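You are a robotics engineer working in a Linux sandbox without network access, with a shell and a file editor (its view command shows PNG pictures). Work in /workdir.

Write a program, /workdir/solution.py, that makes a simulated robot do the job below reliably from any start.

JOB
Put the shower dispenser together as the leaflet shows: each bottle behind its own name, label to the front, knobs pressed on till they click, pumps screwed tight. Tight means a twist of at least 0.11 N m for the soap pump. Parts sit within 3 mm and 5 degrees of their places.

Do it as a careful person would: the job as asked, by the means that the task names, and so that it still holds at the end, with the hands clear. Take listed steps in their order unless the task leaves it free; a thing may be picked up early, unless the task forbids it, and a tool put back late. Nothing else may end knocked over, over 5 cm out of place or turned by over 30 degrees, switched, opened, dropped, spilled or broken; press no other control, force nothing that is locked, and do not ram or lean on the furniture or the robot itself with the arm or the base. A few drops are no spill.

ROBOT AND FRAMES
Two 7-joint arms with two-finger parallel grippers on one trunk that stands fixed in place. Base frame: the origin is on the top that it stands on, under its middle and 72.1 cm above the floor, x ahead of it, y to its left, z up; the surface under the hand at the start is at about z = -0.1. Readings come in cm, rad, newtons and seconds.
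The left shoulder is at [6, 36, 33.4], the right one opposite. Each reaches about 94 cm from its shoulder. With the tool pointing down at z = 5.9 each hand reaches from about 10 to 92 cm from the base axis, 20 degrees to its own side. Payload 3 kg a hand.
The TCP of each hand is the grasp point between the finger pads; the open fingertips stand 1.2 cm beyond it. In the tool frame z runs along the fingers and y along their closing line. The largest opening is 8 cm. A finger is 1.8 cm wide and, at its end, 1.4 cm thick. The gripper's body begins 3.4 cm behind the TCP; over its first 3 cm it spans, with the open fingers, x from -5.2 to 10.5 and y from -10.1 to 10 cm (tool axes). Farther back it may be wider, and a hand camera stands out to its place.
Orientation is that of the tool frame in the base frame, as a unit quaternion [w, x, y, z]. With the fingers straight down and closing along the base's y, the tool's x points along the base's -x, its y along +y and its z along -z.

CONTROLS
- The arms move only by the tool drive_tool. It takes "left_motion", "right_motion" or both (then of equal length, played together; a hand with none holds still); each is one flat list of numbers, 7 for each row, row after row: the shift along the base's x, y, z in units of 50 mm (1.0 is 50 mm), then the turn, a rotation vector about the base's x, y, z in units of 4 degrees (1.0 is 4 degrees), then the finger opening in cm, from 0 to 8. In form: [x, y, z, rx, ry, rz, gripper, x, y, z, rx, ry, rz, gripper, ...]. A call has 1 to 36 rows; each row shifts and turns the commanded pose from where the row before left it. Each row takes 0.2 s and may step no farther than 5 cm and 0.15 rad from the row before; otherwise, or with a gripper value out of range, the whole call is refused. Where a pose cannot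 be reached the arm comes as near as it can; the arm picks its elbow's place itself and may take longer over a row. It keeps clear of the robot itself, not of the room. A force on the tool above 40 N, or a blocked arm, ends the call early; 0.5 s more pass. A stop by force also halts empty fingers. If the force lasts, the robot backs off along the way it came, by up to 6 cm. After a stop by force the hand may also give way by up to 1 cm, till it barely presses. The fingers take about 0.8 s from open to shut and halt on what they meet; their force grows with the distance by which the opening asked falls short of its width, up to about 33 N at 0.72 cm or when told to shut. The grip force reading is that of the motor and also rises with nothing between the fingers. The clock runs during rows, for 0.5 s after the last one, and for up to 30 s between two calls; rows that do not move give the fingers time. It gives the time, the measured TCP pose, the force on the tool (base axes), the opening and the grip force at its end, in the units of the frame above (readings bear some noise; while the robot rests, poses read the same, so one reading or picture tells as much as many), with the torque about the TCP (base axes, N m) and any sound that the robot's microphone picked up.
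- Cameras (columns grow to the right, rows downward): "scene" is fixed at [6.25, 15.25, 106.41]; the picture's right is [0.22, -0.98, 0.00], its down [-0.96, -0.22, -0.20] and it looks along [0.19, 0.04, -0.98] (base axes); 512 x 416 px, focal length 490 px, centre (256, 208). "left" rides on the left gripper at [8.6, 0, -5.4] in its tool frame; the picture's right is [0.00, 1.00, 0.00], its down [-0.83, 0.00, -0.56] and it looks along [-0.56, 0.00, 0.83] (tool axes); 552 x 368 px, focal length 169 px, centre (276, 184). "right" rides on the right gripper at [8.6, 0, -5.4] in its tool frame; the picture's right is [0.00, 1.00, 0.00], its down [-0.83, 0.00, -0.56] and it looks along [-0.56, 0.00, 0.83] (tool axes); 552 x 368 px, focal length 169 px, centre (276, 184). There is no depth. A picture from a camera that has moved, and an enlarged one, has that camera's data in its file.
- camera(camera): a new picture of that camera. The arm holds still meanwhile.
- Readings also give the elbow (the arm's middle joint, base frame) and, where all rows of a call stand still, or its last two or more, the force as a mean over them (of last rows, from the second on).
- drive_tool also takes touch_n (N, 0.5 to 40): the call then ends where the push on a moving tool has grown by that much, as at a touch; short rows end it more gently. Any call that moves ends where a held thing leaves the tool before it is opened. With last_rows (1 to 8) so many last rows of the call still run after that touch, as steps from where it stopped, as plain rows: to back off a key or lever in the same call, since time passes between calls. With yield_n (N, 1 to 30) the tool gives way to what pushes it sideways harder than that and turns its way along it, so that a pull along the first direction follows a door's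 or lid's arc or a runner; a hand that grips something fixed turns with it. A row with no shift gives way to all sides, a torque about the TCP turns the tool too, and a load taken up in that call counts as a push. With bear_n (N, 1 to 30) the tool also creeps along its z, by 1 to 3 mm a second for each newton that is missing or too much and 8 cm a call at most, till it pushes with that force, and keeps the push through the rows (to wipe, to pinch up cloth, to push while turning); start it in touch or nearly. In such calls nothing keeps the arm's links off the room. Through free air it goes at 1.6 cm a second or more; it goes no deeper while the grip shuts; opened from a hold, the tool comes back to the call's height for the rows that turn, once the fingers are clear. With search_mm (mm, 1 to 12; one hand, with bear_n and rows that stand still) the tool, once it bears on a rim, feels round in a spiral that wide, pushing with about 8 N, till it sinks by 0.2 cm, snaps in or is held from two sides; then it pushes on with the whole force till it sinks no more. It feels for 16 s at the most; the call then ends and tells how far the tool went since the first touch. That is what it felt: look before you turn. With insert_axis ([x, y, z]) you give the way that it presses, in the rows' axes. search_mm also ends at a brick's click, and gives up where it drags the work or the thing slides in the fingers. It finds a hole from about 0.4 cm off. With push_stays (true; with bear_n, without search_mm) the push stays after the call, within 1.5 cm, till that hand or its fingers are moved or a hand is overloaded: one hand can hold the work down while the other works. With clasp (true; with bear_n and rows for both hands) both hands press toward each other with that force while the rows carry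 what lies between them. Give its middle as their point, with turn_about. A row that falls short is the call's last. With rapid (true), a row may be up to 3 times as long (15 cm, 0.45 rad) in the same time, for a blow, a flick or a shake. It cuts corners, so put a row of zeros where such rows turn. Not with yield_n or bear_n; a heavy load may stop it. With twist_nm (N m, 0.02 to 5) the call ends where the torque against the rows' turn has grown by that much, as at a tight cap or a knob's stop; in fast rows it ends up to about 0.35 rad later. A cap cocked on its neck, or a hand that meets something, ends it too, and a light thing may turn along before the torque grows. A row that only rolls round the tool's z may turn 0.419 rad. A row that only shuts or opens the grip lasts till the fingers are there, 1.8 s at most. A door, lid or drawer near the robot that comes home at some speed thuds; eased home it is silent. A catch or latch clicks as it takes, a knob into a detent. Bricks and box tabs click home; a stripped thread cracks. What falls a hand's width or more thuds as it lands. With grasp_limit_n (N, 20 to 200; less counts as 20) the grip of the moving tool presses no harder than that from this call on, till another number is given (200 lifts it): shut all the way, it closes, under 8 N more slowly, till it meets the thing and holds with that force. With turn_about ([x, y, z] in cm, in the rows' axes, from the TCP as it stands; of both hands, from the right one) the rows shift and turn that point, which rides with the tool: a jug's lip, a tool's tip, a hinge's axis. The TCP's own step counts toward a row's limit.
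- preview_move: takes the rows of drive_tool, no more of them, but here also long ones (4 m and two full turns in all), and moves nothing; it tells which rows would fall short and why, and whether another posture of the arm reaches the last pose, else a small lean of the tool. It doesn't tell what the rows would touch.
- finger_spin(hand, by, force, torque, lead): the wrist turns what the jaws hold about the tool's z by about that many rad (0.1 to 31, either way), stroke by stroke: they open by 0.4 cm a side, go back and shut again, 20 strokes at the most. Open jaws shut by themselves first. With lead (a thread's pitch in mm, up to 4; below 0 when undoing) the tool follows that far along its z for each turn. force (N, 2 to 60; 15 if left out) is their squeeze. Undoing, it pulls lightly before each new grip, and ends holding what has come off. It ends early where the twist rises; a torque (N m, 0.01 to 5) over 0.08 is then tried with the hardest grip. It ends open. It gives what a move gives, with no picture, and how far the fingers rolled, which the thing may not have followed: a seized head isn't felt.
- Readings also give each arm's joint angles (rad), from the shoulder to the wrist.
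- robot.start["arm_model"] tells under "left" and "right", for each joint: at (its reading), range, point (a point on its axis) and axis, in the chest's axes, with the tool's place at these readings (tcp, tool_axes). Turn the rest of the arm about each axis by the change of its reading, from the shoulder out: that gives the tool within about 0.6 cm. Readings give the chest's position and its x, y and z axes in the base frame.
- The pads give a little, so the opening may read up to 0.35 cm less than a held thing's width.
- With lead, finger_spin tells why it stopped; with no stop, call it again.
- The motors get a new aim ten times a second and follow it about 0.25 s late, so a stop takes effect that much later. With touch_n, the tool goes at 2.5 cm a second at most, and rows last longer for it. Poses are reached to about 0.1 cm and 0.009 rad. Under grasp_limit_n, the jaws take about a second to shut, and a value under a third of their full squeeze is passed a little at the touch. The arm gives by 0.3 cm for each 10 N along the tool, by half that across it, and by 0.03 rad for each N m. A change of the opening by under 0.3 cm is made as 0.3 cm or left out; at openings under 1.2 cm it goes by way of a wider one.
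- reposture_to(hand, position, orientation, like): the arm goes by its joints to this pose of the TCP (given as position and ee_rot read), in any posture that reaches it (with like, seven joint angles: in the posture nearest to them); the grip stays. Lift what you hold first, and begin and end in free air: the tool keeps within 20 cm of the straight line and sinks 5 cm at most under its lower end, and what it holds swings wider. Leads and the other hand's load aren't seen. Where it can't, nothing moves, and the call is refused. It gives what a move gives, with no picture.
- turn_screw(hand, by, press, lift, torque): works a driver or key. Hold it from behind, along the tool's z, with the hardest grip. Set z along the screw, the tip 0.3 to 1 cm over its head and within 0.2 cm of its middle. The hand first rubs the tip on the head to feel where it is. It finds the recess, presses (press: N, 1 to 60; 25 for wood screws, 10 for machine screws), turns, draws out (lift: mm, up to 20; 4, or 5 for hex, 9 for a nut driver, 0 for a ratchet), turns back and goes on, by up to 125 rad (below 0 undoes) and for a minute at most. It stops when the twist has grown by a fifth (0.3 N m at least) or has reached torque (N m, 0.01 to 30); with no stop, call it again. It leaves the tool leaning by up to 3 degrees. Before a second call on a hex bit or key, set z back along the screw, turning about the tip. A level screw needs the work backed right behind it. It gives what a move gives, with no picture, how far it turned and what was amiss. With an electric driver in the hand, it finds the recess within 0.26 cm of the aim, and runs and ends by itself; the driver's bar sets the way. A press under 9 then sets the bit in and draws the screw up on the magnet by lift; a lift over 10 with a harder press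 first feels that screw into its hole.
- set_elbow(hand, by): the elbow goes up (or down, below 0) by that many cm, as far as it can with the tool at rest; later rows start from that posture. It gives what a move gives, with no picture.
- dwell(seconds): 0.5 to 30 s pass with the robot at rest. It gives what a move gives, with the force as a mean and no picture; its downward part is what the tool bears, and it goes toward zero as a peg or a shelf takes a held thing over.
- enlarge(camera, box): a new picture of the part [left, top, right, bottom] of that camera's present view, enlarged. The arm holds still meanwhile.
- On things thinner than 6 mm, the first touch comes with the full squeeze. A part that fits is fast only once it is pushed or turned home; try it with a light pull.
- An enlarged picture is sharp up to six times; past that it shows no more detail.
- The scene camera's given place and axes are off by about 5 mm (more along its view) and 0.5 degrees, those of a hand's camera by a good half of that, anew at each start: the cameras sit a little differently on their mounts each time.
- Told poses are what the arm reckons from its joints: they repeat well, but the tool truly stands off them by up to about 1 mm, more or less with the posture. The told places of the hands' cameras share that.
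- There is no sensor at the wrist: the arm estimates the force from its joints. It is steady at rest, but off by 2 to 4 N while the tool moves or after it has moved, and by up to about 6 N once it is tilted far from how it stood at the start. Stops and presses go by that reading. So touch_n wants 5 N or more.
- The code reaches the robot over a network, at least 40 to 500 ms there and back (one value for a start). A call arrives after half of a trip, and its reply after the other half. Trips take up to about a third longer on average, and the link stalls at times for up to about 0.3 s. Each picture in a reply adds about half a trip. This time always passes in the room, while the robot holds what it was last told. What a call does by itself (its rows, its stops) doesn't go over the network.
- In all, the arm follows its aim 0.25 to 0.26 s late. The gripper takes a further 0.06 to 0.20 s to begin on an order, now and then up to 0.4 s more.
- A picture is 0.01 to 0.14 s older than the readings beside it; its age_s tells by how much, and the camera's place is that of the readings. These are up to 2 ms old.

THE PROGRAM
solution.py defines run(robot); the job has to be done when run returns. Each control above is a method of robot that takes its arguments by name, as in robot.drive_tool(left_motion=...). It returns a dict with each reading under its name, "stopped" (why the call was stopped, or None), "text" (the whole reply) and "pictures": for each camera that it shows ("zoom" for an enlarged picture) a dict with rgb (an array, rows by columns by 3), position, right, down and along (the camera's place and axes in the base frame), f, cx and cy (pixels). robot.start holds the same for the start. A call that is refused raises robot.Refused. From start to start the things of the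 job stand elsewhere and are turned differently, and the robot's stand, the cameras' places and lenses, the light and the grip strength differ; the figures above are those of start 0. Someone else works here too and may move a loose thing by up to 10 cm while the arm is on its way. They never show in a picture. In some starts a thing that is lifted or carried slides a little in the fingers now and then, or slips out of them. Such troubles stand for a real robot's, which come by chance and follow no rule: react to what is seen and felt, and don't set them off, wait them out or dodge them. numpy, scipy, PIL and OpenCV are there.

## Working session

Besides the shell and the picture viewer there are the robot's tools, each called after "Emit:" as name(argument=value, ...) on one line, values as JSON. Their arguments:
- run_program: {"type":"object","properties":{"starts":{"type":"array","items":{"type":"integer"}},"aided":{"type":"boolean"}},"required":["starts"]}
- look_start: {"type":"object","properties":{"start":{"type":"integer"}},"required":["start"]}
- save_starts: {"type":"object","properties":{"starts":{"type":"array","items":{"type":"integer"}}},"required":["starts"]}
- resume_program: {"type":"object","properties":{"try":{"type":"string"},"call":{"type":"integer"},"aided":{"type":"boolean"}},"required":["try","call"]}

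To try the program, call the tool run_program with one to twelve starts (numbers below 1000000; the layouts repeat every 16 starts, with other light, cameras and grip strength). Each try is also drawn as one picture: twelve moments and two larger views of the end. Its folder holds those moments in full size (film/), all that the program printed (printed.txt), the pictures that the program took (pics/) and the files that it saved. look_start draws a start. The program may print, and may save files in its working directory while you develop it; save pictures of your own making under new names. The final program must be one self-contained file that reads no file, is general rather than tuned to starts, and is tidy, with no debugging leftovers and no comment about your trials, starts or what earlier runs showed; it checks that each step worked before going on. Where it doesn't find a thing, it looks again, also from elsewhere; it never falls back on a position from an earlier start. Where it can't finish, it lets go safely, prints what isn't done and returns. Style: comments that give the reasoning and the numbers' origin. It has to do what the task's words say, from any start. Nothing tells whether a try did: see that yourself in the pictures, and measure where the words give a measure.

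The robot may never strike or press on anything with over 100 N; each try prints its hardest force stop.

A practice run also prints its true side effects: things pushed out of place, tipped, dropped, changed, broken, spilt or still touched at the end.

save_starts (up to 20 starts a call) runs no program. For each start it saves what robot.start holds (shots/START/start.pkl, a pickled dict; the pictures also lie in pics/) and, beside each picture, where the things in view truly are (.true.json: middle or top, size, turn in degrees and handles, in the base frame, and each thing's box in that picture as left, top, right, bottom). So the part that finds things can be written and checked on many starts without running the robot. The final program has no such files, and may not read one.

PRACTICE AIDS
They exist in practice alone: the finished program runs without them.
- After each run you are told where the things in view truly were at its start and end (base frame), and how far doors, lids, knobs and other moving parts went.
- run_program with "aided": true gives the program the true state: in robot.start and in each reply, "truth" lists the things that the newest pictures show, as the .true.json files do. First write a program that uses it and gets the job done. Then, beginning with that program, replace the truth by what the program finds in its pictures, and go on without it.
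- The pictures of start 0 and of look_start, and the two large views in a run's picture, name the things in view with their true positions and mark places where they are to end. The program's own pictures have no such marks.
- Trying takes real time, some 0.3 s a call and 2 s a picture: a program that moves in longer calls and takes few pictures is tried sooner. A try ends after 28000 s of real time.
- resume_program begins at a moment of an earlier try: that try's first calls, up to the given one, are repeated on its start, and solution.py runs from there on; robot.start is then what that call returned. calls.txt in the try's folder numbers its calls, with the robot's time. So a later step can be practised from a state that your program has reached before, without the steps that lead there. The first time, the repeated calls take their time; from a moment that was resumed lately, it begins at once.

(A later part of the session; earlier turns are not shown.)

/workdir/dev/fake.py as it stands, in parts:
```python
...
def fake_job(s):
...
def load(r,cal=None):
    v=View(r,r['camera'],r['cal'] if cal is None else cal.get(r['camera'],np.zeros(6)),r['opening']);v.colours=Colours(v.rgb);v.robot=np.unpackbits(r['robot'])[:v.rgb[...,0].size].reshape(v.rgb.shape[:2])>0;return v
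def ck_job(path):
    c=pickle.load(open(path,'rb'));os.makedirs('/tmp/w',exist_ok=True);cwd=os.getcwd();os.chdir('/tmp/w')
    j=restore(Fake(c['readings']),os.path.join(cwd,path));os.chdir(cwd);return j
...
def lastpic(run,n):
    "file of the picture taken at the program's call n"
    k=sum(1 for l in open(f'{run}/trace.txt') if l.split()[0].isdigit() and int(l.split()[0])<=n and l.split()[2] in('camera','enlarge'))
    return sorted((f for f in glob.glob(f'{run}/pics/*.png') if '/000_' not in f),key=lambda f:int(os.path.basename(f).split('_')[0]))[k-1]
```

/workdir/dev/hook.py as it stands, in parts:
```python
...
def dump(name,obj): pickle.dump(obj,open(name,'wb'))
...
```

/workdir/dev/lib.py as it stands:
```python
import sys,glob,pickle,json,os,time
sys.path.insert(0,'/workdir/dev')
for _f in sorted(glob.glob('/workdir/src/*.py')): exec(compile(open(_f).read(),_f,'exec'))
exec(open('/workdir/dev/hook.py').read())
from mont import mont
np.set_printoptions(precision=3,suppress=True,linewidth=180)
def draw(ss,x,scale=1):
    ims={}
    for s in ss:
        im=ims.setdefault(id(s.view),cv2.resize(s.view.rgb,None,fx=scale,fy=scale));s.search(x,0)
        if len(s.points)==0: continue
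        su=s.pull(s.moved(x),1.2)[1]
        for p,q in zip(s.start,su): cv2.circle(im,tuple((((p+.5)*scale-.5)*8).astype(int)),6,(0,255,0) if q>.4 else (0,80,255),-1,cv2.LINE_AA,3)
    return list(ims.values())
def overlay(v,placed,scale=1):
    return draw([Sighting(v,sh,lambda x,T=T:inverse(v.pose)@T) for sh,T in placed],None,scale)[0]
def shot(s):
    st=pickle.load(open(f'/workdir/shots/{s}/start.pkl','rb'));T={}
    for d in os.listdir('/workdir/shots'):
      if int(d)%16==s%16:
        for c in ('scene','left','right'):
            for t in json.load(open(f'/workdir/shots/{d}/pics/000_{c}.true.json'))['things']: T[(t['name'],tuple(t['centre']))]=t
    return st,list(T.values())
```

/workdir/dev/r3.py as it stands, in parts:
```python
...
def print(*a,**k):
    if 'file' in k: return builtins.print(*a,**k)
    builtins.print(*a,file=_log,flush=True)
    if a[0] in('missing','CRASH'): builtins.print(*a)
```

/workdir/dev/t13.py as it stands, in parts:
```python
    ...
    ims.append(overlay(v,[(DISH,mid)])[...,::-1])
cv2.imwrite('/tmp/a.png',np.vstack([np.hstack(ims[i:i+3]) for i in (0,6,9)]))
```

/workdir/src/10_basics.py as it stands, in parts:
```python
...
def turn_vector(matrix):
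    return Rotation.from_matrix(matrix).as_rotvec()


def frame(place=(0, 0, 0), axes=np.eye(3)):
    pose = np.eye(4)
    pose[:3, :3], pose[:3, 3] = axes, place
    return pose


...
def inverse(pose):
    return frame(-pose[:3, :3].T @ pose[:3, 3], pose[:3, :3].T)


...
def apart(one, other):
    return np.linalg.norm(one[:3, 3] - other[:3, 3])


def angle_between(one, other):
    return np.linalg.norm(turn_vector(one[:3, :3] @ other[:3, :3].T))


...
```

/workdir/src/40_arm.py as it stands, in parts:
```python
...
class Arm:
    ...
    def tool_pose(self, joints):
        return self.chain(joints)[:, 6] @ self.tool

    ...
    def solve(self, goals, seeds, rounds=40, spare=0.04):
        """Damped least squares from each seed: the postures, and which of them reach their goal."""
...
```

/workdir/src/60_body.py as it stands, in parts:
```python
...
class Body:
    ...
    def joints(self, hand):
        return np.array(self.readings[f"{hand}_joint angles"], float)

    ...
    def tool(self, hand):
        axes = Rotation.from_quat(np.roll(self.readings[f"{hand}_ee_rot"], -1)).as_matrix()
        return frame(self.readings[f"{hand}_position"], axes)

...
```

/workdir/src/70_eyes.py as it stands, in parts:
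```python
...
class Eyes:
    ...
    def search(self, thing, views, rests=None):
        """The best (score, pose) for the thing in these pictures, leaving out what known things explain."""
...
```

```bash
cd /workdir && cat src/40_arm.py src/45_room.py && cat dev/hook.py && cat dev/kin.py
```

```text
# ---------------------------------------------------------------------------
# Arm kinematics
# ---------------------------------------------------------------------------

class Arm:
    """The joint chain given in the start's arm model. All methods take many postures at once."""

    def __init__(self, start, hand):
        model = start["arm_model"][hand]
        chest = frame(start["chest position"], np.array(start["chest axes"], float).T)
        self.at = np.array(model["at"])
        self.low, self.high = np.array(model["range"]).T
        self.points = apply(chest, model["point"])
        self.axes = unit(np.array(model["axis"]) @ chest[:3, :3].T)
        self.tool = chest @ frame(model["tcp"], Rotation.from_matrix(np.array(model["tool_axes"]).T).as_matrix())
        self.shoulder = self.points[0]
        self.roll_sign = np.sign(self.axes[6] @ self.tool[:3, 2])
        self.cross = np.array([np.cross(np.eye(3), axis) for axis in self.axes])
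        self.ball_links = ARM_BALLS[:, 0].astype(int)
        upright = self.chain(np.zeros(7))[0]
        self.ball_centres = np.array([apply(inverse(upright[link]), self.shoulder + ball[1:4])
                                      for link, ball in zip(self.ball_links, ARM_BALLS)])

    def chain(self, joints):
        """How each link has moved from the model's posture: (postures, 7, 4, 4)."""
        angles = (np.atleast_2d(joints) - self.at)[..., None, None]
        turns = np.eye(3) + np.sin(angles) * self.cross + (1 - np.cos(angles)) * (self.cross @ self.cross)
        links = np.zeros(turns.shape[:2] + (4, 4))
        links[..., :3, :3], links[..., 3, 3] = turns, 1
        links[..., :3, 3] = self.points - (turns @ self.points[..., None])[..., 0]
        for k in range(1, 7):
            links[:, k] = links[:, k - 1] @ links[:, k]
        return links

    def tool_pose(self, joints):
        return self.chain(joints)[:, 6] @ self.tool

    def balls(self, joints):
        links = self.chain(joints)[:, self.ball_links]
        return (links[..., :3, :3] @ self.ball_centres[..., None])[..., 0] + links[..., :3, 3], ARM_BALLS[:, 4]

    def joint_lines(self, links):
        turns = links[..., :3, :3]
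        return (turns @ self.points[..., None])[..., 0] + links[..., :3, 3], (turns @ self.axes[..., None])[..., 0]

    def solve(self, goals, seeds, rounds=40, spare=0.04):
        """Damped least squares from each seed: the postures, and which of them reach their goal."""
        joints = np.array(seeds, float)
        goals = np.broadcast_to(goals, (len(joints), 4, 4))
        todo = np.arange(len(joints))
        for _ in range(rounds):
            links = self.chain(joints[todo])
            tool = links[:, 6] @ self.tool
            # A radian counts as much as 20 cm.
            error = np.hstack([(goals[todo, :3, 3] - tool[:, :3, 3]) / 20,
                               turn_vector(goals[todo, :3, :3] @ tool[:, :3, :3].transpose(0, 2, 1))])
            size = np.linalg.norm(error, axis=1)
            points, axes = self.joint_lines(links)
            slopes = np.concatenate([np.cross(axes, tool[:, None, :3, 3] - points) / 20, axes], 2)
            free = np.ones((len(todo), 7, 1))
            for _ in range(2):      # the second pass leaves out the joints that ran into a limit
                used = slopes * free
                damping = (0.0005 + 0.03 * np.minimum(size, 1))[:, None, None] * np.eye(6)
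                step = (used @ np.linalg.solve(used.transpose(0, 2, 1) @ used + damping, error[..., None]))[..., 0]
                aim = joints[todo] + step / np.maximum(1, np.abs(step).max(1, keepdims=True) / 0.5)
                free[((aim < self.low + spare) & (joints[todo] < self.low + spare + 0.01))
                     | ((aim > self.high - spare) & (joints[todo] > self.high - spare - 0.01))] = 0
            going = size > 5e-4
            todo = todo[going]
            joints[todo] = np.clip(aim[going], self.low + spare, self.high - spare)
            if not len(todo):
                break
        return joints, ~np.isin(np.arange(len(joints)), todo)

    def seeds(self, goal, extra, random):
        """First guesses: elbow up and swung by various amounts, and for hard places some random ones."""
        out = goal[:3, 3] - 20 * goal[:3, 2] - self.shoulder
        bearing = np.arctan2(out[1], out[0]) * self.axes[0, 2]
        lean, bend = (np.interp(np.hypot(*out[:2]), (25, 80), ends) for ends in ((-0.7, 0.9), (2.9, 1.1)))
        seeds = [(bearing + swing, lean, -swing, bend, 0, 1.1, 0) for swing in (0, 0.6, -0.6, 1.3, -1.3)]
        seeds += [(bearing + 0.3 * side, 0.3, 0, 2.8, 2 * side, 0.1, 0) for side in (1, -1) if extra]
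        seeds = np.vstack([seeds, random.uniform((bearing - 2, -1.5, -2.5, bend, -2.7, -0.3, 0),
                                                 (bearing + 2, 1.5, 2.5, bend, 2.7, 2, 0), (extra, 7))])
        across = goal[:3, 0] @ self.tool_pose(seeds)[:, :3, :2]
        middle = (self.low[6] + self.high[6]) / 2
        seeds[:, 6] = middle + wrap(self.roll_sign * np.arctan2(across[:, 1], across[:, 0]) - middle)
        return np.clip(seeds, self.low + 0.1, self.high - 0.1)

    def awkwardness(self, joints):
        """A cost that grows near the joints' limits, near full stretch and with a twisted arm."""
        spare = np.minimum(joints - self.low, self.high - joints)
        return (25 * np.sum(np.maximum(0.3 - spare, 0) ** 2, -1) + 8 * np.maximum(1.2 - joints[..., 3], 0) ** 2
                + 0.25 * joints[..., 2] ** 2 + 0.5 * joints[..., 4] ** 2)


# ---------------------------------------------------------------------------
# What is in the way
# ---------------------------------------------------------------------------

# Balls (link, x, y, z, radius) that cover an arm of this make, from its shoulder, all joints at zero.
ARM_BALLS = np.array([
    (0, 0, -7.5, 0, 6), (0, 0, -2, 0, 6.5), (1, 0, 2, 0, 6.5), (1, 0, 7.5, 0, 6), (1, 0, 3, 7, 6.5),
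    (1, 0, 0, 13, 6.2), (1, 0, 0, 18, 6), (2, 0, 0, 22, 6), (2, 3, 2, 27, 6), (2, 8.2, 6, 31.6, 5.6),
    (2, 8.2, 2, 31.6, 5.8), (3, 8.2, -2, 31.6, 5.8), (3, 8.2, -6, 31.6, 5.6), (3, 2, -1, 37, 6),
    (3, 0, 0, 42, 6), (4, 0, 0, 48, 6), (4, 0, 4.5, 52, 5), (4, 0, 8, 57, 3.6), (4, 0, 9, 62, 3.6),
    (4, 0, 8, 70, 5.4), (4, 0, 3, 70, 5.4), (5, 0, -1, 70, 5.4), (5, -8.8, 0, 65.5, 5.2),
    (5, -8.8, 0, 71, 4.9), (6, -8.8, 0, 75.8, 4.6)])
# The same for the hand (x, y, z, radius in the tool frame): the body's underside, its bulk, the plug on
# its back, the camera with its strut, and the wrist's rim with its side grip and cable.
HAND_BALLS = np.array(
    [(x, y, -4.7, 1.3) for x in (-1, 1) for y in np.linspace(-8.9, 8.9, 11)]
    + [(0, y, z, 2.4) for y in np.linspace(-7.9, 7.9, 7) for z in (-6.5, -8.9)]
    + [(-4.1, y, z, 1.2) for y in (-0.8, 0.8) for z in (-5.3, -6.4, -7.5)]
    + [(9.3, y, -6.3, 1.7) for y in (-0.5, 0.5)] + [(6.6, 0, -7.7, 1.3), (4, 0, -9, 1.4)]
    + [(3 * np.cos(a), 3 * np.sin(a), -12.2, 1.6) for a in rad(np.arange(0, 360, 36))]
    + [(x, -6.8, -12.7, 2.1) for x in (-1.7, 1.7)] + [(0, 8.5, -11.5, 2)])
HAND_HULL = np.array([(0, y, -7, 4.5) for y in (-6.5, 0, 6.5)] + [(8, 0, -6.5, 3.5), (0, -5, -12, 4.5)]
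                     + [(0, y, -1.5, 3.5) for y in (-3, 3)])
FINGER_BALLS = np.array([(x, y, z, 0.45) for x in (-0.62, 0.62) for y in (0.45, 0.95) for z in (0.75, 0)]
                        + [(x, y, z, 0.7) for x in (-0.45, 0.45) for y, z in ((1.3, -1), (1.9, -1.9), (2.1, -2.9))])
# The robot's own fixed parts: the arms' feet and first links, and the scene camera's foot and boom.
FOOT = Shape([rounded(11.4, 9.5, 7, [(0, 0), (0, 5)]) - (4.1, 0, 0),
              rounded(10, 7.2, 7, [(0, 0), (0, 14)]) - (3.3, 0, 0), lathe([(6.2, 0), (6.2, 37)])], 9)
PLATE = Shape([box(-17, 9.5, -10.5, 10.5, -0.5, 0)], 30)
STAND = Shape([lathe([(6, 0), (6, 6)]), box(-12, 5, -3.5, 3.5, 0, 12.5)], 9)
CLAMP = Shape([lathe([(8, 0), (8, 14)])], 9)
BOOM = Shape([lathe([(2.6, 0), (2.6, 100)])], 50)
BOOM_POSE = shift(-0.8, 0, 8) @ spin(y=rad(-12))


class Blocks:
    """Shapes as round-cornered blocks, for measuring distances."""

    def __init__(self, placed):
        rows = []
        for shape, pose in placed:
            for solid in shape.solids:
                middle, half = (solid.max(0) + solid.min(0)) / 2, np.ptp(solid, axis=0) / 2
                radius = (half[:2].sum() - np.abs(solid - middle)[:, :2].sum(1).max()) / (2 - np.sqrt(2))
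                rows.append((inverse(pose @ frame(middle)), half, min(radius, *half[:2]), apply(pose, solid)))
        self.rows = [(back, half, radius, spots.min(0), spots.max(0)) for back, half, radius, spots in rows]

    def gap(self, centres, radii, far=6.0):
        """For each posture (first axis) the least gap between its balls and the blocks, up to far."""
        gaps = np.full(centres.shape[:2], far)
        reach = np.broadcast_to(radii, gaps.shape)
        x, y, z = np.ascontiguousarray(centres.transpose(2, 0, 1))
        wide = reach + far
        for back, half, radius, low, high in self.rows:
            near = (z - wide < high[2]) & (y - wide < high[1]) & (y + wide > low[1]) \
                & (x - wide < high[0]) & (x + wide > low[0])
            if near.any():
                out = np.abs(apply(back, centres[near])) - half + (radius, radius, 0)
                side = np.hypot(*np.maximum(out[:, :2], 0).T) + np.minimum(out[:, :2].max(1), 0) - radius
                distance = np.hypot(np.maximum(side, 0), np.maximum(out[:, 2], 0)) \
                    + np.minimum(np.maximum(side, out[:, 2]), 0)
                gaps[near] = np.minimum(gaps[near], distance - reach[near])
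        return gaps.min(1)


def carried(poses, balls):
    """Centres and radii of balls that ride on each of the poses."""
    return balls[:, :3] @ poses[:, :3, :3].transpose(0, 2, 1) + poses[:, None, :3, 3], balls[:, 3]


def finger_balls(opening):
    one = FINGER_BALLS + (0, opening / 2, 0, 0)
    return np.vstack([one, one * (1, -1, 1, 1)])


def ball_gap(one, other):
    distances = np.linalg.norm(one[0][:, :, None] - other[0][:, None], axis=3)
    return (distances - one[1][:, None] - other[1]).min((1, 2))


class Room:
    """The table, the walls at three of its edges, and the things on it."""

    def __init__(self, things):
        self.things = things
        self.level = 0.0            # the top's height
        self.cruise = 28.0          # travel stays above this: anything might stand lower down, unseen or moved
        self.table, self.width = None, None
        self.bar_rest = None        # where the bar first lay: its wooden rest stays there

    def wall_gap(self, centres, radii):
        local = apply(inverse(self.table), centres)
        return (np.minimum(-local[..., 0], self.width / 2 - np.abs(local[..., 1])) - radii).min(-1)

    def spots(self, step, inset):
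        """A grid of points on the table's top."""
        deep, across = np.arange(inset - TABLE_DEEP, -inset, step), np.arange(inset, self.width - inset, step)
        return apply(self.table, list(itertools.product(deep, across - self.width / 2, [self.level])))

    def placed(self, but=()):
        names = [thing.name for thing in but]
        return [(thing.shape, thing.pose) for thing in self.things if thing.pose is not None and thing.name not in names]

    def share_in_sight(self, eye, points, thing):
        """The share of these points, on or near a thing, that the other things leave in sight from there."""
        hidden = np.zeros(len(points), bool)
        for shape, pose in self.placed([thing, *thing.bearers]):
            hidden |= shape.hides(apply(inverse(pose), eye), apply(inverse(pose), points))
        return 1 - hidden.mean()

    def blocks(self, but=(), extra=()):
        # The leaflet leans back; an upright block round it would claim the air above it.
        return Blocks([(LEAFLET_BERTH, pose @ LEAFLET_LEAN) if shape is LEAFLET else (shape, pose)
                       for shape, pose in [*self.placed(but), *extra]])


# ---- development hooks (never in the final file)
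import pickle, time, sys
np.set_printoptions(precision=2,suppress=True,linewidth=200)
import builtins,linecache
_log=open('log.txt','w') if __name__ not in('lib','__main__') else None
def print(*a,**k):
    if 'file' in k or _log is None: return builtins.print(*a,**k)
    builtins.print(*a,file=_log,flush=True);f=sys._getframe(1)
    if not linecache.getline(f.f_code.co_filename,f.f_lineno).rstrip().endswith('#DEV'): builtins.print(' '.join(map(str,a))[:130])
def dump(name,obj): pickle.dump(obj,open(name,'wb'))
def raw(v): return dict(rgb=v.rgb,f=v.f,cx=v.centre[0]+.5,cy=v.centre[1]+.5,position=v.told[:3,3],right=v.told[:3,0],down=v.told[:3,1],along=v.told[:3,2],camera=v.camera,opening=v.opening,robot=np.packbits(v.robot),cal=v.mount_error.copy())
def P(T): return 'None' if T is None else f"[{T[0,3]:.2f} {T[1,3]:.2f} {T[2,3]:.2f} yaw {np.degrees(heading(T)):.1f} tilt {np.degrees(tilt(T)):.1f}]"
class Proxy:
    """counts calls; keeps the first start on resume"""
    def __init__(s,robot,start=None,n=0):
        s._r=robot; s.start=start or robot.start; s.Refused=robot.Refused; s.n=n; s.seen={}; s.last={}; s.log=open('trace.txt','w')
    def __getattr__(s,k):
        def f(**a):
            s.n+=1
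            try: r=getattr(s._r,k)(**a)
            except s.Refused as e:
                s.n-=1;print('   ',s.n,k,s.last.get(a.get('hand','')+'_joint angles'),'REFUSED',e,{x:np.round(v,2).tolist() if isinstance(v,list) else v for x,v in a.items() if 'motion' not in x and x!='orientation'},file=s.log,flush=True); raise
            h=a.get('hand') or ('left' if 'left_motion' in a else 'right')
            b={x:(np.round(np.reshape(v,(-1,7)).sum(0)[:6]*[5,5,5,4,4,4],2).tolist(),len(v)//7,v[-1]) if 'motion' in x else np.round(v,2).tolist() if isinstance(v,list) else v for x,v in a.items() if x not in('orientation',)}
            rest=' | '.join(l for l in r['text'].split('\n') if not l.startswith(('left_','right_','chest','t:','truth','stops so far','head pan','left joints allow','right joints allow')))[:400] if k not in('camera','enlarge') else ''
            print(s.n,r.get('t'),k,b,'->',r.get(h+'_position'),'F',r.get(h+'_ft_force'),'M',r.get(h+'_ft_torque'),'w',r.get(h+'_gripper_width'),r.get(h+'_grasp_force'),rest,file=s.log,flush=True)
            for t in r.get('truth') or []:
                old=s.seen.setdefault(t['name'],[]);c=np.array(t['centre'])
                if not any(np.linalg.norm(c-o[0])<.35 and abs(t.get('tilt',0)-o[1])<4 for o in old):
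                    old.append((c,t.get('tilt',0)))
                    if not any(s.last.get(x+'_grasp_force',0)>8 and np.linalg.norm(c-s.last[x+'_position'])<9 for x in HANDS) or 'heard' in r['text']: print('   TRUTH',t['name'],t['centre'],t['yaw'],t.get('tilt'),file=s.log,flush=True)
            s.last.update(r)
            return r
        return f
def checkpoint(j,name):
    if not hasattr(j,'eyes'): j.eyes=j
    ts=j.room.things
    dump(f'ck_{name}.pkl',dict(n=j.robot.n,start={k:v for k,v in j.robot.start.items() if k!='truth'},cal=j.eyes.mount_error,asked=j.body.asked,trail=j.body.trail,readings={k:v for k,v in j.body.readings.items() if k not in('pictures','truth')},
        things=[{k:([ts.index(b) for b in v] if k=='bearers' else v) for k,v in vars(t).items() if k in('pose','seats','fitted','bearers','seat','done','clicked','doubts','width','turned','clues','last_pose','askew','fallen')} for t in ts],
        room={k:v for k,v in vars(j.room).items() if k!='things'},load={h:l and (ts.index(l[0]),l[1]) for h,l in j.body.load.items()}))
    print('checkpoint',name,'call',j.robot.n) #DEV
def restore(robot,path):
    c=pickle.load(open(path,'rb'));j=Job(Proxy(robot,c['start'],c['n']));ts=j.room.things
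    for t,d in zip(ts,c['things']):
        for k,v in d.items():
            if k=='facing': t.clues=np.array([1.,0,0,0])*v; t.done=d.get('seat') is not None
            elif k=='last_seen': t.last_pose=None if v is None else frame(v-t.shape.middle)
            elif k!='width': setattr(t,k,[ts[i] for i in v] if k=='bearers' else v)
    vars(j.room).update(c['room']);j.body.asked=c['asked'];j.body.trail=c.get('trail',j.body.trail);j.body.readings.update(c['readings']);j.body.readings.update(robot.start)
    for h in HANDS:
        j.eyes.mount_error[h][:]=c['cal'][h];l=c['load'][h];j.body.load[h]=l and (ts[l[0]],l[1])
    return j
_n=[0]
def show(v,placed,tag,room=None):
    im=v.rgb.copy()
    for sh,T in placed:
        s=Sighting(v,sh,lambda x:inverse(v.pose)@T,[p for p in room.placed() if p[1] is not T] if room else ());s.search(None,0)
        if len(s.points)==0: continue
        for p,q in zip(s.start,s.pull(s.moved(None),max(1,.025*s.px_per_cm))[1]): cv2.circle(im,tuple((p*8).astype(int)),7,(0,255,0) if q>.4 else (0,80,255),-1,cv2.LINE_AA,3)
    _n[0]+=1;cv2.imwrite(f'v{_n[0]:03d}_{tag}.jpg',im[...,::-1])
# offline kinematic run of the whole job (no vision): python kin.py [-v] [-m seed] layouts...
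from fake import *
import traceback
class Kin:
    class Refused(Exception): pass
    def __init__(s,j): s.j=j;s.start=j.robot.start;s.n=0;s.q={h:j.body.joints(h) for h in HANDS};s.w={h:8. for h in HANDS};s.swings=0
    def reply(s,stopped=None):
        s.n+=1;r=dict(text='heard: snap',stopped=stopped)
        for h in HANDS:
            T=s.j.body.arms[h].tool_pose(s.q[h])[0]
            r.update({h+'_joint angles':s.q[h],h+'_position':T[:3,3],h+'_ee_rot':np.roll(Rotation.from_matrix(T[:3,:3]).as_quat(),1),h+'_gripper_width':s.w[h],h+'_ft_torque':0})
        return r
    def dwell(s,**k): return s.reply()
    def reposture_to(s,hand,like,**k): s.q[hand]=np.array(like);s.swings+=1;return s.reply()
    def track(s,k):
        h='left' if 'left_motion' in k else 'right';a=s.j.body.arms[h];q=s.q[h];T=a.tool_pose(q)[0];bad=False
        about=apply(inverse(T),T[:3,3]+k.get('turn_about',np.zeros(3)))
        for r in np.reshape(k[h+'_motion'],(-1,7)):
            if np.any(r[:6]):
                p=apply(T,about)+5*r[:3];R=turn(rad(4*r[3:6]))@T[:3,:3];T=frame(p-R@about,R)
                qq,ok=a.solve(T,[q],spare=.005);q=qq[0];bad|=not ok[0]
        return h,q,T,r[6],bad
    def preview_move(s,**k): return dict(text='fall short' if s.track(k)[4] else 'ok')
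    def drive_tool(s,**k):
        h,s.q[h],T,w,bad=s.track(k)
        if w>0: s.w[h]=w
        elif not s.j.body.load[h]: s.w[h]-=s.j.handling.GAPE if s.w[h]>s.j.handling.GAPE else 0
        return s.reply()
def over(j,p,i):
    x,y,_=apply(inverse(j.room.table),p);return i<-x<TABLE_DEEP-i and abs(y)<j.room.width/2-i
def kin_job(s,move=0):
    j=fake_job(s);k=j.kit;rng=np.random.default_rng([s,move]);j.room.cruise=BOTTLE_HIGH;j.room.bar_rest=k.bar.pose
    if s==5: k.knobs[1].pose=shift(14.82,-46.65,j.room.level)
    for t in k.parts:
        if t.pose is None: t.pose=shift(*apply(k.rack.pose,(rng.uniform(-6,6),-8,0))[:2],j.room.level)
    for i,t in zip(rng.permutation(3),k.bottles): t.seats=[shift((i-1)*PITCH,ROW_Y,FLOOR)];t.clues[0]=1
    for p in k.pumps: p.bearers=[k.rack]
    if move:
        for t in [k.caddy,k.dish,*k.bottles,*k.knobs]:
            for _ in range(20):
                T=shift(*(rng.uniform(3,10)*unit(rng.normal(size=2))))@t.pose@spin(z=rng.normal(0,.2) if t in(k.caddy,k.dish) else rng.uniform(0,7))
                pts=apply(T,t.shape.points)
                if Blocks(j.room.placed([t])+j.body.fixed).gap(pts[None],np.zeros(len(pts)))[0]>2.5 and over(j,T[:3,3],6): t.pose=T;break
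    j.robot=j.body.robot=Kin(j);j.body.readings.update(j.robot.reply())
    S=j.survey;none=lambda *a,**k:None
    j.eyes.wide=j.eyes.close=S.find=S.confirm=S.measure_caddy=j.handling.measure_grip=none
    j.eyes.measure=lambda t,p,*a,**k:(p,.8);S.review=lambda *a:[];S.nozzle_lag=lambda *a:.5;S.is_in_seat=lambda *a:True;j.fitting.feel=lambda *a:True
    return j
import lib
def quiet(verbose):
    out=[]
    def pr(*a,**k):
        out.append(' '.join(map(str,a)))
        if verbose: builtins.print(*a)
    lib.print=pr;lib.show=lib.checkpoint=lib.dump=lambda *a,**k:None
    return out
def brief(out):
    r=[]
    for l in out:
        w=l.split()
        if l.startswith('take'): i=[k for k,x in enumerate(w) if x in HANDS][0];r.append(w[i][0]+w[i+1][:3])
        elif l.startswith('   station'): r.append('s'+w[-1][:-3])
        elif l.startswith('   no way'): r.append('n')
        elif l.startswith('   preview'): r.append('p')
        elif ': ' in l and not l.startswith(' '): r.append('!'+l.split(': ',1)[1][-28:])
    return ' '.join(r)[:230]
if __name__=='__main__':
    args=sys.argv[1:];out=quiet('-v' in args);move=0
    if '-v' in args: args.remove('-v')
    if args[0]=='-m': move=int(args[1]);args=args[2:]
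    for s in map(int,args):
        j=kin_job(s,move);t0=time.time();res=[];ok='OK'
        for t in j.kit.parts:
            out.clear()
            if not j.assemble(t):
                ok='FAIL';j.body.load={h:None for h in HANDS};j.kit.put(t,j.kit.free_seats(t)[0]);out.insert(0,'x: FAILED')
            res.append(t.name.split()[-1][:2]+' '+brief(out))
        builtins.print(s,ok,' | '.join(res),f'[{j.robot.n} calls {j.robot.swings} swings {time.time()-t0:.0f}s]',flush=True)
```

```bash
cd /workdir && ls runs/035_start42 | head -30; grep -n "^29[5-9]\|^30[0-1]" runs/035_start42/trace.txt | cut -c1-700
```

```text
cal.pkl
calls.txt
ck_0.pkl
ck_1.pkl
ck_2.pkl
ck_3.pkl
ck_4.pkl
ck_5.pkl
ck_6.pkl
ck_7.pkl
ck_8.pkl
ck_9.pkl
ck_t124.pkl
ck_t161.pkl
ck_t260.pkl
ck_t298.pkl
ck_t299.pkl
ck_t329.pkl
ck_t44.pkl
ck_t558.pkl
ck_t567.pkl
ck_x146.pkl
ck_x181.pkl
ck_x237.pkl
ck_x280.pkl
ck_x347.pkl
ck_x63.pkl
ex_146.pkl
ex_181.pkl
ex_237.pkl
324:295 542.0 drive_tool {'right_motion': ([-0.02, 0.04, 13.99, 0.7, 0.13, -0.3], 6, 0.0)} -> [54.11, -81.78, 20.94] F [-0.5, -0.9, 0.4] M [-0.03, -0.09, 0.0] w 5.2 40.2 
326:296 543.2 dwell {'seconds': 0.5} -> [54.13, -81.78, 20.93] F [-0.5, -0.9, 0.6] M [-0.02, -0.1, 0.0] w 5.2 40.1 
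327:297 None enlarge {'camera': 'right', 'box': [125, 126, 421, 323]} -> None F None M None w None None 
328:298 552.2 reposture_to {'hand': 'right', 'position': [50.67, -58.52, 37.65], 'like': [-1.68, 0.52, 0.99, 1.84, 0.73, 1.81, 0.98]} -> [51.34, -67.66, 25.64] F [-3.6, -0.2, -0.2] M [-0.1, -0.2, -0.16] w 5.2 40.5 the right wrist leant on something, up to 124 N | hardest press of base, trunk or arm so far: 94 N | stopped (right hand): the arm was blocked (hand on something outside); the commanded pose is now the measured one
330:299 556.4 reposture_to {'hand': 'right', 'position': [43.11, -77.95, 27.85], 'like': [0.08, 0.41, -0.66, 1.99, -0.94, 1.38, -0.79]} -> [50.98, -68.06, 24.9] F [-1.8, 0.1, -0.7] M [-0.12, 0.01, -0.08] w 5.2 40.3 the right wrist leant on something, up to 26 N | hardest press of base, trunk or arm so far: 94 N | stopped (right hand): the arm was blocked; the commanded pose is now the measured one
331:300 561.9 reposture_to {'hand': 'right', 'position': [47.72, -59.6, 27.4], 'like': [-1.43, 0.64, 0.77, 1.73, 0.38, 1.89, 0.64]} -> [47.7, -59.58, 27.39] F [-2.0, 0.8, -2.5] M [0.05, -0.05, -0.13] w 5.2 40.0 the right wrist leant on something, up to 7 N | hardest press of base, trunk or arm so far: 94 N
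333:301 563.1 reposture_to {'hand': 'right', 'position': [50.67, -58.52, 23.47], 'like': [-1.55, 0.73, 0.84, 1.89, 0.57, 1.63, 0.83]} -> [50.64, -58.53, 23.42] F [-1.0, 0.1, -1.0] M [0.04, -0.09, 0.01] w 5.2 39.8 hardest press of base, trunk or arm so far: 94 N
```

```bash
cd /workdir/dev && cat fake.py | head -60; sed -n 318,332p ../runs/035_start42/trace.txt | cut -c1-420; grep -n "^29[4-9] " ../runs/035_start42/calls.txt | cut -c1-600
```

```text
from lib import *
class Fake:
    class Refused(Exception): pass
    def __init__(s,st): s.start=st
def true_pose(t):
    T=shift(t['centre'][0],t['centre'][1],t['foot_top_z'][0])@spin(z=rad(t['yaw']))
    return T@shift(0,1,TUBE) if 'pump' in t['name'] else T
def fake_job(s):
    st,T=shot(s);j=Job(Fake(st))
    first=[j.eyes.view(p,c) for c,p in st['pictures'].items()]
    j.room.table,j.room.width=find_table(first)
    by=lambda n:[true_pose(t) for t in T if n in t['name']]
    for n,ts in (('caddy',[j.kit.caddy]),('leaflet',[j.kit.leaflet]),('dish',[j.kit.dish]),('shampoo',j.kit.bottles[:1]),('condi',j.kit.bottles[1:2]),('body',j.kit.bottles[2:]),('bar',[j.kit.bar]),('knob',j.kit.knobs),('pump',j.kit.pumps)):
        for t,p in zip(ts,by(n)): t.pose=p
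    j.room.level=j.kit.caddy.pose[2,3];j.room.unseen=0
    j.kit.rack.pose=shift(*np.mean([p.pose[:2,3] for p in j.kit.pumps],0),j.room.level)@spin(z=heading(j.kit.pumps[0].pose))
    return j
def load(r,cal=None):
    v=View(r,r['camera'],r['cal'] if cal is None else cal.get(r['camera'],np.zeros(6)),r['opening']);v.colours=Colours(v.rgb);v.robot=np.unpackbits(r['robot'])[:v.rgb[...,0].size].reshape(v.rgb.shape[:2])>0;return v
def ck_job(path):
    c=pickle.load(open(path,'rb'));os.makedirs('/tmp/w',exist_ok=True);cwd=os.getcwd();os.chdir('/tmp/w')
    j=restore(Fake(c['readings']),os.path.join(cwd,path));os.chdir(cwd);return j
def pic(j,path,cam):
    d=json.load(open(path[:-4]+'.json'));d['rgb']=cv2.imread(path)[...,::-1];return j.eyes.view(d,cam)
def lastpic(run,n):
    "file of the picture taken at the program's call n"
    k=sum(1 for l in open(f'{run}/trace.txt') if l.split()[0].isdigit() and int(l.split()[0])<=n and l.split()[2] in('camera','enlarge'))
    return sorted((f for f in glob.glob(f'{run}/pics/*.png') if '/000_' not in f),key=lambda f:int(os.path.basename(f).split('_')[0]))[k-1]
289 532.1 drive_tool {'right_motion': ([0.0, -0.06, 0.0, -0.51, -0.11, 0.01], 3, 6.6)} -> [54.06, -81.86, 6.91] F [-0.1, 0.1, 0.1] M [-0.22, 0.06, 0.0] w 6.58 0.1 
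290 533.4 drive_tool {'right_motion': ([0.08, 0.01, 0.01, -0.19, 0.41, 0.11], 3, 6.6)} -> [54.23, -81.84, 6.9] F [-1.3, -0.5, 0.3] M [-0.14, -0.16, 0.08] w 6.58 0.0 
291 534.6 drive_tool {'right_motion': ([-0.09, -0.01, 0.02, 0.1, 0.02, 0.07], 3, 6.6)} -> [54.13, -81.83, 6.95] F [-0.8, 0.8, 0.1] M [-0.19, -0.03, 0.05] w 6.58 0.1 
292 536.6 drive_tool {'right_motion': ([0.01, -0.02, -3.2, -0.08, -0.18, -0.26], 7, 6.6), 'touch_n': 7.0} -> [54.13, -81.91, 3.73] F [-2.3, 1.0, 0.1] M [-0.2, -0.12, -0.13] w 6.58 0.0 
293 538.3 drive_tool {'right_motion': ([0.0, 0.0, 0.0, 0.0, 0.0, 0.0], 4, 0.0), 'grasp_limit_n': 200.0} -> [54.14, -81.89, 3.74] F [-1.8, 1.1, 0.0] M [-0.19, -0.07, -0.12] w 5.2 40.5 
294 540.2 drive_tool {'right_motion': ([0.0, 0.0, 3.2, 0.0, 0.0, 0.0], 2, 0.0), 'touch_n': 12.0} -> [54.15, -81.88, 6.94] F [-1.8, 0.1, -1.4] M [-0.04, -0.03, -0.21] w 5.2 40.3 
295 542.0 drive_tool {'right_motion': ([-0.02, 0.04, 13.99, 0.7, 0.13, -0.3], 6, 0.0)} -> [54.11, -81.78, 20.94] F [-0.5, -0.9, 0.4] M [-0.03, -0.09, 0.0] w 5.2 40.2 
   TRUTH shampoo bottle [53.5, -81.6, 19.4] -95.0 90
296 543.2 dwell {'seconds': 0.5} -> [54.13, -81.78, 20.93] F [-0.5, -0.9, 0.6] M [-0.02, -0.1, 0.0] w 5.2 40.1 
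297 None enlarge {'camera': 'right', 'box': [125, 126, 421, 323]} -> None F None M None w None None 
298 552.2 reposture_to {'hand': 'right', 'position': [50.67, -58.52, 37.65], 'like': [-1.68, 0.52, 0.99, 1.84, 0.73, 1.81, 0.98]} -> [51.34, -67.66, 25.64] F [-3.6, -0.2, -0.2] M [-0.1, -0.2, -0.16] w 5.2 40.5 the right wrist leant on something, up to 124 N | hardest press of base, trunk or arm so far: 94 N | stopped (right hand): the arm was blocked (hand on something outside); the commanded pose is now the measured
   TRUTH shampoo bottle [50.5, -67.7, 24.2] 2.0 41
299 556.4 reposture_to {'hand': 'right', 'position': [43.11, -77.95, 27.85], 'like': [0.08, 0.41, -0.66, 1.99, -0.94, 1.38, -0.79]} -> [50.98, -68.06, 24.9] F [-1.8, 0.1, -0.7] M [-0.12, 0.01, -0.08] w 5.2 40.3 the right wrist leant on something, up to 26 N | hardest press of base, trunk or arm so far: 94 N | stopped (right hand): the arm was blocked; the commanded pose is now the measured one
300 561.9 reposture_to {'hand': 'right', 'position': [47.72, -59.6, 27.4], 'like': [-1.43, 0.64, 0.77, 1.73, 0.38, 1.89, 0.64]} -> [47.7, -59.58, 27.39] F [-2.0, 0.8, -2.5] M [0.05, -0.05, -0.13] w 5.2 40.0 the right wrist leant on something, up to 7 N | hardest press of base, trunk or arm so far: 94 N
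   TRUTH shampoo bottle [47.4, -58.2, 26.6] -77.0 11
294:294 540.2 s drive_tool
295:295 542.0 s drive_tool
296:296 543.2 s dwell
297:297 543.3 s enlarge
298:298 552.2 s reposture_to
299:299 556.4 s reposture_to
```

```bash
cd /workdir/dev && cat > /tmp/a1.py <<'EOF'
from fake import *
j=ck_job('../runs/035_start42/ck_t298.pkl')
b=j.body;a=b.arms['right']
qs=b.joints('right');print('stop',qs)
goal=np.array([-1.68, 0.52, 0.99, 1.84, 0.73, 1.81, 0.98])
G=a.tool_pose(goal)[0]
print(a.low,a.high)
print(b.readings['text'][:3000])
f=lastpic('../runs/035_start42',297);print(f, open(f[:-4]+'.json').read()[:600])
EOF
python /tmp/a1.py 2>&1 || PYTHONPATH=$PYTHONPATH:. python /tmp/a1.py; grep -n "" ../runs/035_start42/log.txt | sed -n 60,110p | cut -c1-250
```

```text
Traceback (most recent call last):
  File "/tmp/a1.py", line 1, in <module>
    from fake import *
ModuleNotFoundError: No module named 'fake'
stop [-0.895  0.518  0.506  1.597 -0.506  1.754 -0.288]
[-2.862 -1.728 -2.862  0.105 -2.862 -0.576 -3.648] [2.862 1.728 2.862 3.037 2.862 3.124 2.077]
t: 552.2
left_position: [48.04, 36.04, 47.86]
left_ee_rot: [-0.002, 0.002, 1.0, 0.0]
left_ft_force: [-1.1, -0.2, -0.6]
left_ft_torque: [0.11, -0.22, -0.03]
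left_gripper_width: 8.0
left_grasp_force: 0.0
left_joint angles: [0.0, -0.436, -0.002, 2.14, -0.002, 1.44, -0.003]
left_elbow: [0.1, 36.01, 65.5]
right_position: [51.34, -67.66, 25.64]
right_ee_rot: [-0.34, -0.003, 0.94, -0.014]
right_ft_force: [-3.6, -0.2, -0.2]
right_ft_torque: [-0.1, -0.2, -0.16]
right_gripper_width: 5.2
right_grasp_force: 40.5
right_joint angles: [-0.895, 0.518, 0.506, 1.597, -0.506, 1.754, -0.288]
right_elbow: [22.81, -50.61, 57.3]
the right wrist leant on something, up to 124 N
chest position: [0.01, 0.01, 33.38]
chest axes: [[1.0, 0.0002, 0.0001], [-0.0002, 1.0, 0.0], [-0.0001, 0.0, 1.0]]
hardest press of base, trunk or arm so far: 94 N
stops so far: 1
stopped (right hand): the arm was blocked (hand on something outside); the commanded pose is now the measured one
../runs/035_start42/pics/335_zoom.png {"position": [63.05, -84.79, 24.82], "right": [-0.3154, -0.9489, -0.0137], "down": [-0.6855, 0.2178, 0.6948], "along": [-0.6563, 0.2285, -0.7191], "f": 315.2, "cx": 281.6, "cy": 108.5, "age_s": 0.049}
60:   grip [ 0.27 -0.07 -0.12] [-0.45  1.7  -0.36] 0.61
61:   legs 2 drift [-0.19 -0.01  0.16  0.   -0.1  -0.    0.07] [ 1.06  0.09 -0.39  2.93  0.05  0.14  1.77]
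62:   caddy [-0.06 0.06 0.01 yaw -0.0 tilt 0.0] 0.74 [-0.06 0.05 0.01 yaw -0.0 tilt 0.0] 0.74
63:   grip [-0.24 -0.    0.1 ] [ 0.6  -2.17 -0.09] 0.77
64:   lowered [-0.06 0.03 -0.02 yaw -0.4 tilt 0.1] [-1.8 -0.2  1. ] False
65:   lowered [-0.05 0.02 0.10 yaw 0.1 tilt 0.4] [-0.5  1.2  0.5] True
66:   caddy [0.04 -0.04 0.03 yaw 0.1 tilt 0.0] 0.66 [0.04 -0.04 0.03 yaw 0.1 tilt 0.0] 0.66
67:   seat drip dish [-0.15 0.08 0.01 yaw 0.3 tilt 0.0] 0.65 [-0.40 0.43 1.15 yaw 2.2 tilt 5.7] 0.64
68:checkpoint 1 call 106
69:find shampoo bottle 0.67 [19.26 9.84 -0.27 yaw -143.8 tilt 0.0]
70:   label shampoo bottle [0.94 0.   0.   0.  ] [ 872. 1077.    0.    0.] [-0.88  1.   -0.36 -0.02]
71:take shampoo bottle right 0.09 [0.00 0.00 10.70 yaw -120.0 tilt 180.0] [ 1.29  0.22  0.    2.48 -0.    0.44  1.18]
72:   legs 2 drift [-0.04 -0.    0.03  0.    0.   -0.   -0.  ]
73:find shampoo bottle 0.61 [19.25 9.83 -0.28 yaw -53.3 tilt 0.0]
74:   label shampoo bottle [0. 0. 0. 0.] [1294.    0.    0.    0.] [ 1.   -0.36 -0.02 -0.88]
75:   width 2.38
76:shampoo bottle: the shampoo bottle slipped out of the fingers
77:TROUBLE at call 124
78:checkpoint t124 call 124
79:seek shampoo bottle 0.63 [19.16 9.80 -0.27 yaw 39.6 tilt 0.0]
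80:checkpoint x146 call 146
81:      trial [19.14 9.80 -0.34 yaw 39.1 tilt 0.0] 0.79 0.67
82:      trial [19.14 9.80 -0.34 yaw 39.1 tilt 0.0] 0.79 0.67
83:      trial [19.14 9.80 -0.34 yaw 129.1 tilt 0.0] 0.79 0.67
84:      trial [16.95 7.03 13.20 yaw 136.2 tilt 147.3] 0.25 0.16
85:      trial [19.14 9.80 -0.34 yaw 129.2 tilt 0.0] 0.79 0.67
86:      trial [21.61 11.89 -0.44 yaw -139.2 tilt 21.8] 0.4 0.3
87:      trial [18.06 9.82 12.08 yaw 37.6 tilt 164.8] 0.28 0.21
88:      trial [17.94 8.18 13.20 yaw 138.7 tilt 158.0] 0.26 0.17
89:      trial [22.22 9.22 13.01 yaw -159.6 tilt 161.2] 0.26 0.15
90:      trial [18.76 9.01 10.02 yaw 46.4 tilt 167.3] 0.36 0.28
91:      trial [18.87 9.38 9.71 yaw 42.6 tilt 172.5] 0.39 0.31
92:      trial [18.93 9.26 9.75 yaw 135.7 tilt 171.5] 0.39 0.32
93:examined shampoo bottle 0.67 [19.14 9.80 -0.34 yaw 129.1 tilt 0.0]
94:   label shampoo bottle [1.   0.99 0.   0.  ] [1225.  739. 1855.    0.] [-1.   -0.97  1.   -0.  ]
95:take shampoo bottle right 0.11 [0.00 0.00 10.70 yaw 90.0 tilt 180.0] [ 1.32  0.22 -0.02  2.48  0.01  0.44 -2.54]
96:   legs 2 drift [-0.09 -0.    0.08  0.   -0.03 -0.    0.02]
97:find shampoo bottle 0.77 [19.19 9.88 -0.26 yaw -51.0 tilt 0.0]
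98:   label shampoo bottle [0. 0. 1. 0.] [   0.    0. 1839.    0.] [ 1.   -0.   -1.   -0.97]
99:   width 2.22
100:shampoo bottle: the shampoo bottle slipped out of the fingers
101:TROUBLE at call 161
102:checkpoint t161 call 161
103:seek shampoo bottle 0.53 [19.43 9.44 2.34 yaw 21.8 tilt 90.0]
104:checkpoint x181 call 181
105:      trial [19.42 9.34 2.28 yaw 140.4 tilt 90.1] 0.79 0.63
106:      trial [22.84 7.04 10.75 yaw 116.3 tilt 155.3] 0.27 0.16
107:      trial [22.06 8.41 11.05 yaw -50.5 tilt 169.6] 0.23 0.11
108:      trial [22.47 5.44 10.40 yaw 113.8 tilt 144.7] 0.28 0.16
109:      trial [21.83 6.49 10.96 yaw 115.3 tilt 153.2] 0.29 0.17
110:      trial [27.46 14.36 -2.32 yaw -162.2 tilt 49.4] 0.27 0.14
```

```bash
cd /workdir/dev && grep -n "" ../runs/035_start42/log.txt | grep -v trial | awk -F: '$1>135 && $1<190' | cut -c1-250
```

```text
143:examined shampoo bottle 0.62 [17.25 6.69 2.09 yaw 61.2 tilt 89.7]
144:   label shampoo bottle [0.   0.   0.76 0.  ] [   0.    0.  881. 6854.] [ 0.    0.   -0.51  1.  ]
145:RELAY
146:take shampoo bottle right 2.05 [-0.00 -1.40 6.50 yaw 90.0 tilt 117.0] [ 1.36  0.61 -0.01  1.98 -0.05  1.01 -3.21]
147:   legs 2 drift [-0.06  0.01  0.06 -0.01 -0.04  0.01  0.03]
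148:   confirm [17.20 6.76 2.35 yaw -6.6 tilt 90.1] 0.77
149:   width 5.2
150:   grip [ 0.   -0.04  0.09] [-0.34  0.29 -0.11] 0.83
151:shampoo bottle: the shampoo bottle slipped out of the fingers
152:TROUBLE at call 260
153:checkpoint t260 call 260
154:seek shampoo bottle 0.83 [47.90 -79.78 2.35 yaw -18.6 tilt 90.0]
155:checkpoint x280 call 280
168:examined shampoo bottle 0.74 [47.97 -79.75 2.31 yaw -105.1 tilt 90.0]
169:   label shampoo bottle [0. 1. 0. 0.] [ 825. 7635.    0.    0.] [ 1. -1.  0. -0.]
170:RELAY
171:take shampoo bottle right 4.88 [1.40 0.00 6.50 yaw 180.0 tilt 99.8] [-1.    0.87  0.3   1.55 -0.36  0.94 -3.36]
172:   legs 2 drift [-0.01  0.    0.01  0.   -0.01 -0.    0.  ]
173:   confirm [47.98 -79.82 2.31 yaw -165.5 tilt 89.7] 0.74
174:   width 5.2
175:   grip [-0.01  0.04  0.02] [-0.09 -0.35  0.2 ] 0.79
176:shampoo bottle: stopped (right hand): the arm was blocked (hand on something outside); the commanded pose is now the measured one
177:TROUBLE at call 298
178:checkpoint t298 call 298
179:shampoo bottle: stopped (right hand): the arm was blocked; the commanded pose is now the measured one
180:TROUBLE at call 299
181:checkpoint t299 call 299
182:   legs 2 drift [ 0.04 -0.02 -0.04 -0.    0.03  0.01 -0.02] [-1.47  0.92  0.74  1.83  0.48  1.53  0.76]
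183:   station [50.81 -57.12 -0.25 yaw -96.2 tilt 0.0]
184:   grip [ 0.03 -0.01  0.01] [ 0.02  0.07 -0.13] 0.8
185:   lowered [-0.06 0.01 -0.10 yaw 0.0 tilt 0.3] [-1.   0.4 -0.4] True
186:take shampoo bottle right 0.32 [0.00 0.00 10.70 yaw -90.0 tilt 180.0] [-0.44  0.26 -0.    2.42 -0.    0.46 -0.33]
187:   legs 2 drift [ 0.    0.   -0.   -0.    0.    0.01 -0.  ]
188:find shampoo bottle 0.65 [50.82 -57.01 -0.26 yaw -95.6 tilt 0.0]
189:   label shampoo bottle [0. 0. 0. 0.] [1843.    0.    0.    0.] [ 1. -1.  0. -0.]
```

```bash
cd /workdir/dev && cat > /tmp/a1.py <<'EOF'
from fake import *
j=ck_job('../runs/035_start42/ck_t298.pkl')
b=j.body;a=b.arms['right']
qs=b.joints('right');print('stop',qs)
goal=np.array([-1.68, 0.52, 0.99, 1.84, 0.73, 1.81, 0.98])
G=a.tool_pose(goal)[0]
f=lastpic('../runs/035_start42',297);d=json.load(open(f[:-4]+'.json'))
C=frame(d['position'],np.array([d['right'],d['down'],d['along']]).T)
st=j.robot.start;p=st['pictures']['right']
C0=frame(p['position'],np.array([p['right'],p['down'],p['along']]).T)
T0=frame(st['right_position'],Rotation.from_quat(np.roll(st['right_ee_rot'],-1)).as_matrix())
T=C@inverse(C0)@T0
q0,ok=a.solve(T,[[-1,.87,.3,1.55,-.36,.94,-3.36]]);q0=q0[0];print('start',q0,ok)
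for s in np.linspace(0,2,21):
    q=q0+s*(qs-q0);X=a.tool_pose(q)[0];print(round(s,2),q,X[:3,3],round(apart(X,G),1),round(angle_between(X,G),2))
print(turn_vector(G[:3,:3]@T[:3,:3].T), turn_vector(b.tool('right')[:3,:3]@T[:3,:3].T))
print(T[:3,2],b.tool('right')[:3,2],G[:3,2])
EOF
PYTHONPATH=$PYTHONPATH:. python /tmp/a1.py
```

```text
stop [-0.895  0.518  0.506  1.597 -0.506  1.754 -0.288]
start [-1.044  0.6    0.374  1.542 -0.279  1.213 -3.413] [ True]
0.0 [-1.044  0.6    0.374  1.542 -0.279  1.213 -3.413] [ 54.126 -81.771  20.927] 28.7 2.21
0.1 [-1.029  0.592  0.387  1.547 -0.301  1.267 -3.101] [ 54.095 -80.096  21.121] 27.3 2.45
0.2 [-1.014  0.584  0.4    1.553 -0.324  1.322 -2.788] [ 53.988 -78.477  21.374] 25.8 2.69
0.3 [-0.999  0.575  0.414  1.558 -0.347  1.376 -2.476] [ 53.813 -76.918  21.687] 24.4 2.94
0.4 [-0.984  0.567  0.427  1.564 -0.37   1.43  -2.163] [ 53.577 -75.42   22.061] 23.0 3.09
0.5 [-0.97   0.559  0.44   1.569 -0.392  1.484 -1.851] [ 53.288 -73.984  22.497] 21.7 2.84
0.6 [-0.955  0.551  0.453  1.575 -0.415  1.538 -1.538] [ 52.954 -72.609  22.994] 20.3 2.6
0.7 [-0.94   0.543  0.466  1.58  -0.438  1.592 -1.226] [ 52.582 -71.295  23.553] 19.0 2.37
0.8 [-0.925  0.534  0.48   1.586 -0.461  1.646 -0.913] [ 52.18  -70.04   24.174] 17.7 2.15
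0.9 [-0.91   0.526  0.493  1.591 -0.483  1.7   -0.601] [ 51.754 -68.841  24.857] 16.4 1.97
1.0 [-0.895  0.518  0.506  1.597 -0.506  1.754 -0.288] [ 51.311 -67.696  25.602] 15.1 1.81
1.1 [-0.88   0.51   0.519  1.603 -0.529  1.808  0.025] [ 50.857 -66.599  26.406] 13.8 1.7
1.2 [-0.865  0.502  0.532  1.608 -0.551  1.862  0.337] [ 50.398 -65.547  27.271] 12.5 1.65
1.3 [-0.85   0.493  0.546  1.614 -0.574  1.916  0.65 ] [ 49.938 -64.534  28.193] 11.2 1.65
1.4 [-0.835  0.485  0.559  1.619 -0.597  1.97   0.962] [ 49.482 -63.555  29.172] 9.9 1.71
1.5 [-0.82   0.477  0.572  1.625 -0.62   2.024  1.275] [ 49.034 -62.602  30.207] 8.6 1.82
1.6 [-0.806  0.469  0.585  1.63  -0.642  2.078  1.587] [ 48.596 -61.671  31.293] 7.4 1.97
1.7 [-0.791  0.461  0.598  1.636 -0.665  2.132  1.9  ] [ 48.172 -60.754  32.43 ] 6.2 2.15
1.8 [-0.776  0.452  0.612  1.641 -0.688  2.186  2.212] [ 47.762 -59.845  33.614] 5.2 2.35
1.9 [-0.761  0.444  0.625  1.647 -0.711  2.241  2.525] [ 47.368 -58.936  34.841] 4.5 2.56
2.0 [-0.746  0.436  0.638  1.652 -0.733  2.295  2.837] [ 46.99  -58.021  36.108] 4.2 2.78
[ 0.933 -1.484  1.35 ] [-1.196  0.171 -2.583]
[-0.157  0.066 -0.985] [-0.639 -0.028 -0.768] [ 0.111  0.98  -0.167]
```

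```bash
cd /workdir/dev && cat > /tmp/a2.py <<'EOF'
from fake import *
import re,ast
j=fake_job(2);arms=j.body.arms
rows=[]
for f in sorted(glob.glob('../runs/03*/trace.txt')):
    last={};pt=None;pk=None
    for l in open(f):
        w=l.split()
        if not w or not w[0].isdigit() or 'REFUSED' in l: continue
        k=w[2]
        if k=='reposture_to':
            d=ast.literal_eval(l[l.index('{'):l.index('}')+1]);h=d['hand'];q=np.array(d['like']);t=float(w[1])
            m=re.search(r' w ([\d.-]+) ([\d.-]+)',l)
            if last.get(h) is not None and pk=='reposture_to' and ph==h: rows.append((f.split('/')[2],int(w[0]),h,last[h],q,t-pt,float(m.group(2))>8))
            last[h]=q;ph=h
        elif k=='drive_tool':
            last['left' if 'left_motion' in l else 'right']=None
        if w[1]!='None': pt=float(w[1])
        pk=k
print(len(rows))
pickle.dump(rows,open('/tmp/rep.pkl','wb'))
X=np.array([np.abs(r[4]-r[3]) for r in rows]);y=np.array([r[5] for r in rows])
L=np.array([np.linalg.norm(np.diff(arms[r[2]].tool_pose(np.linspace(r[3],r[4],20))[:,:3,3],axis=0),axis=1).sum() for r in rows])
im=np.full((700,1400,3),255,np.uint8)
for x,l,t,r in zip(X.max(1),L,y,rows):
    cv2.circle(im,(int(x*110),int(700-t*45)),2,(0,0,255) if r[6] else (0,0,0),-1)
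    cv2.circle(im,(700+int(l*6),int(700-t*45)),2,(0,0,255) if r[6] else (0,0,0),-1)
cv2.imwrite('/tmp/a.png',im)
EOF
PYTHONPATH=$PYTHONPATH:. python /tmp/a2.py
```

```text
813
```

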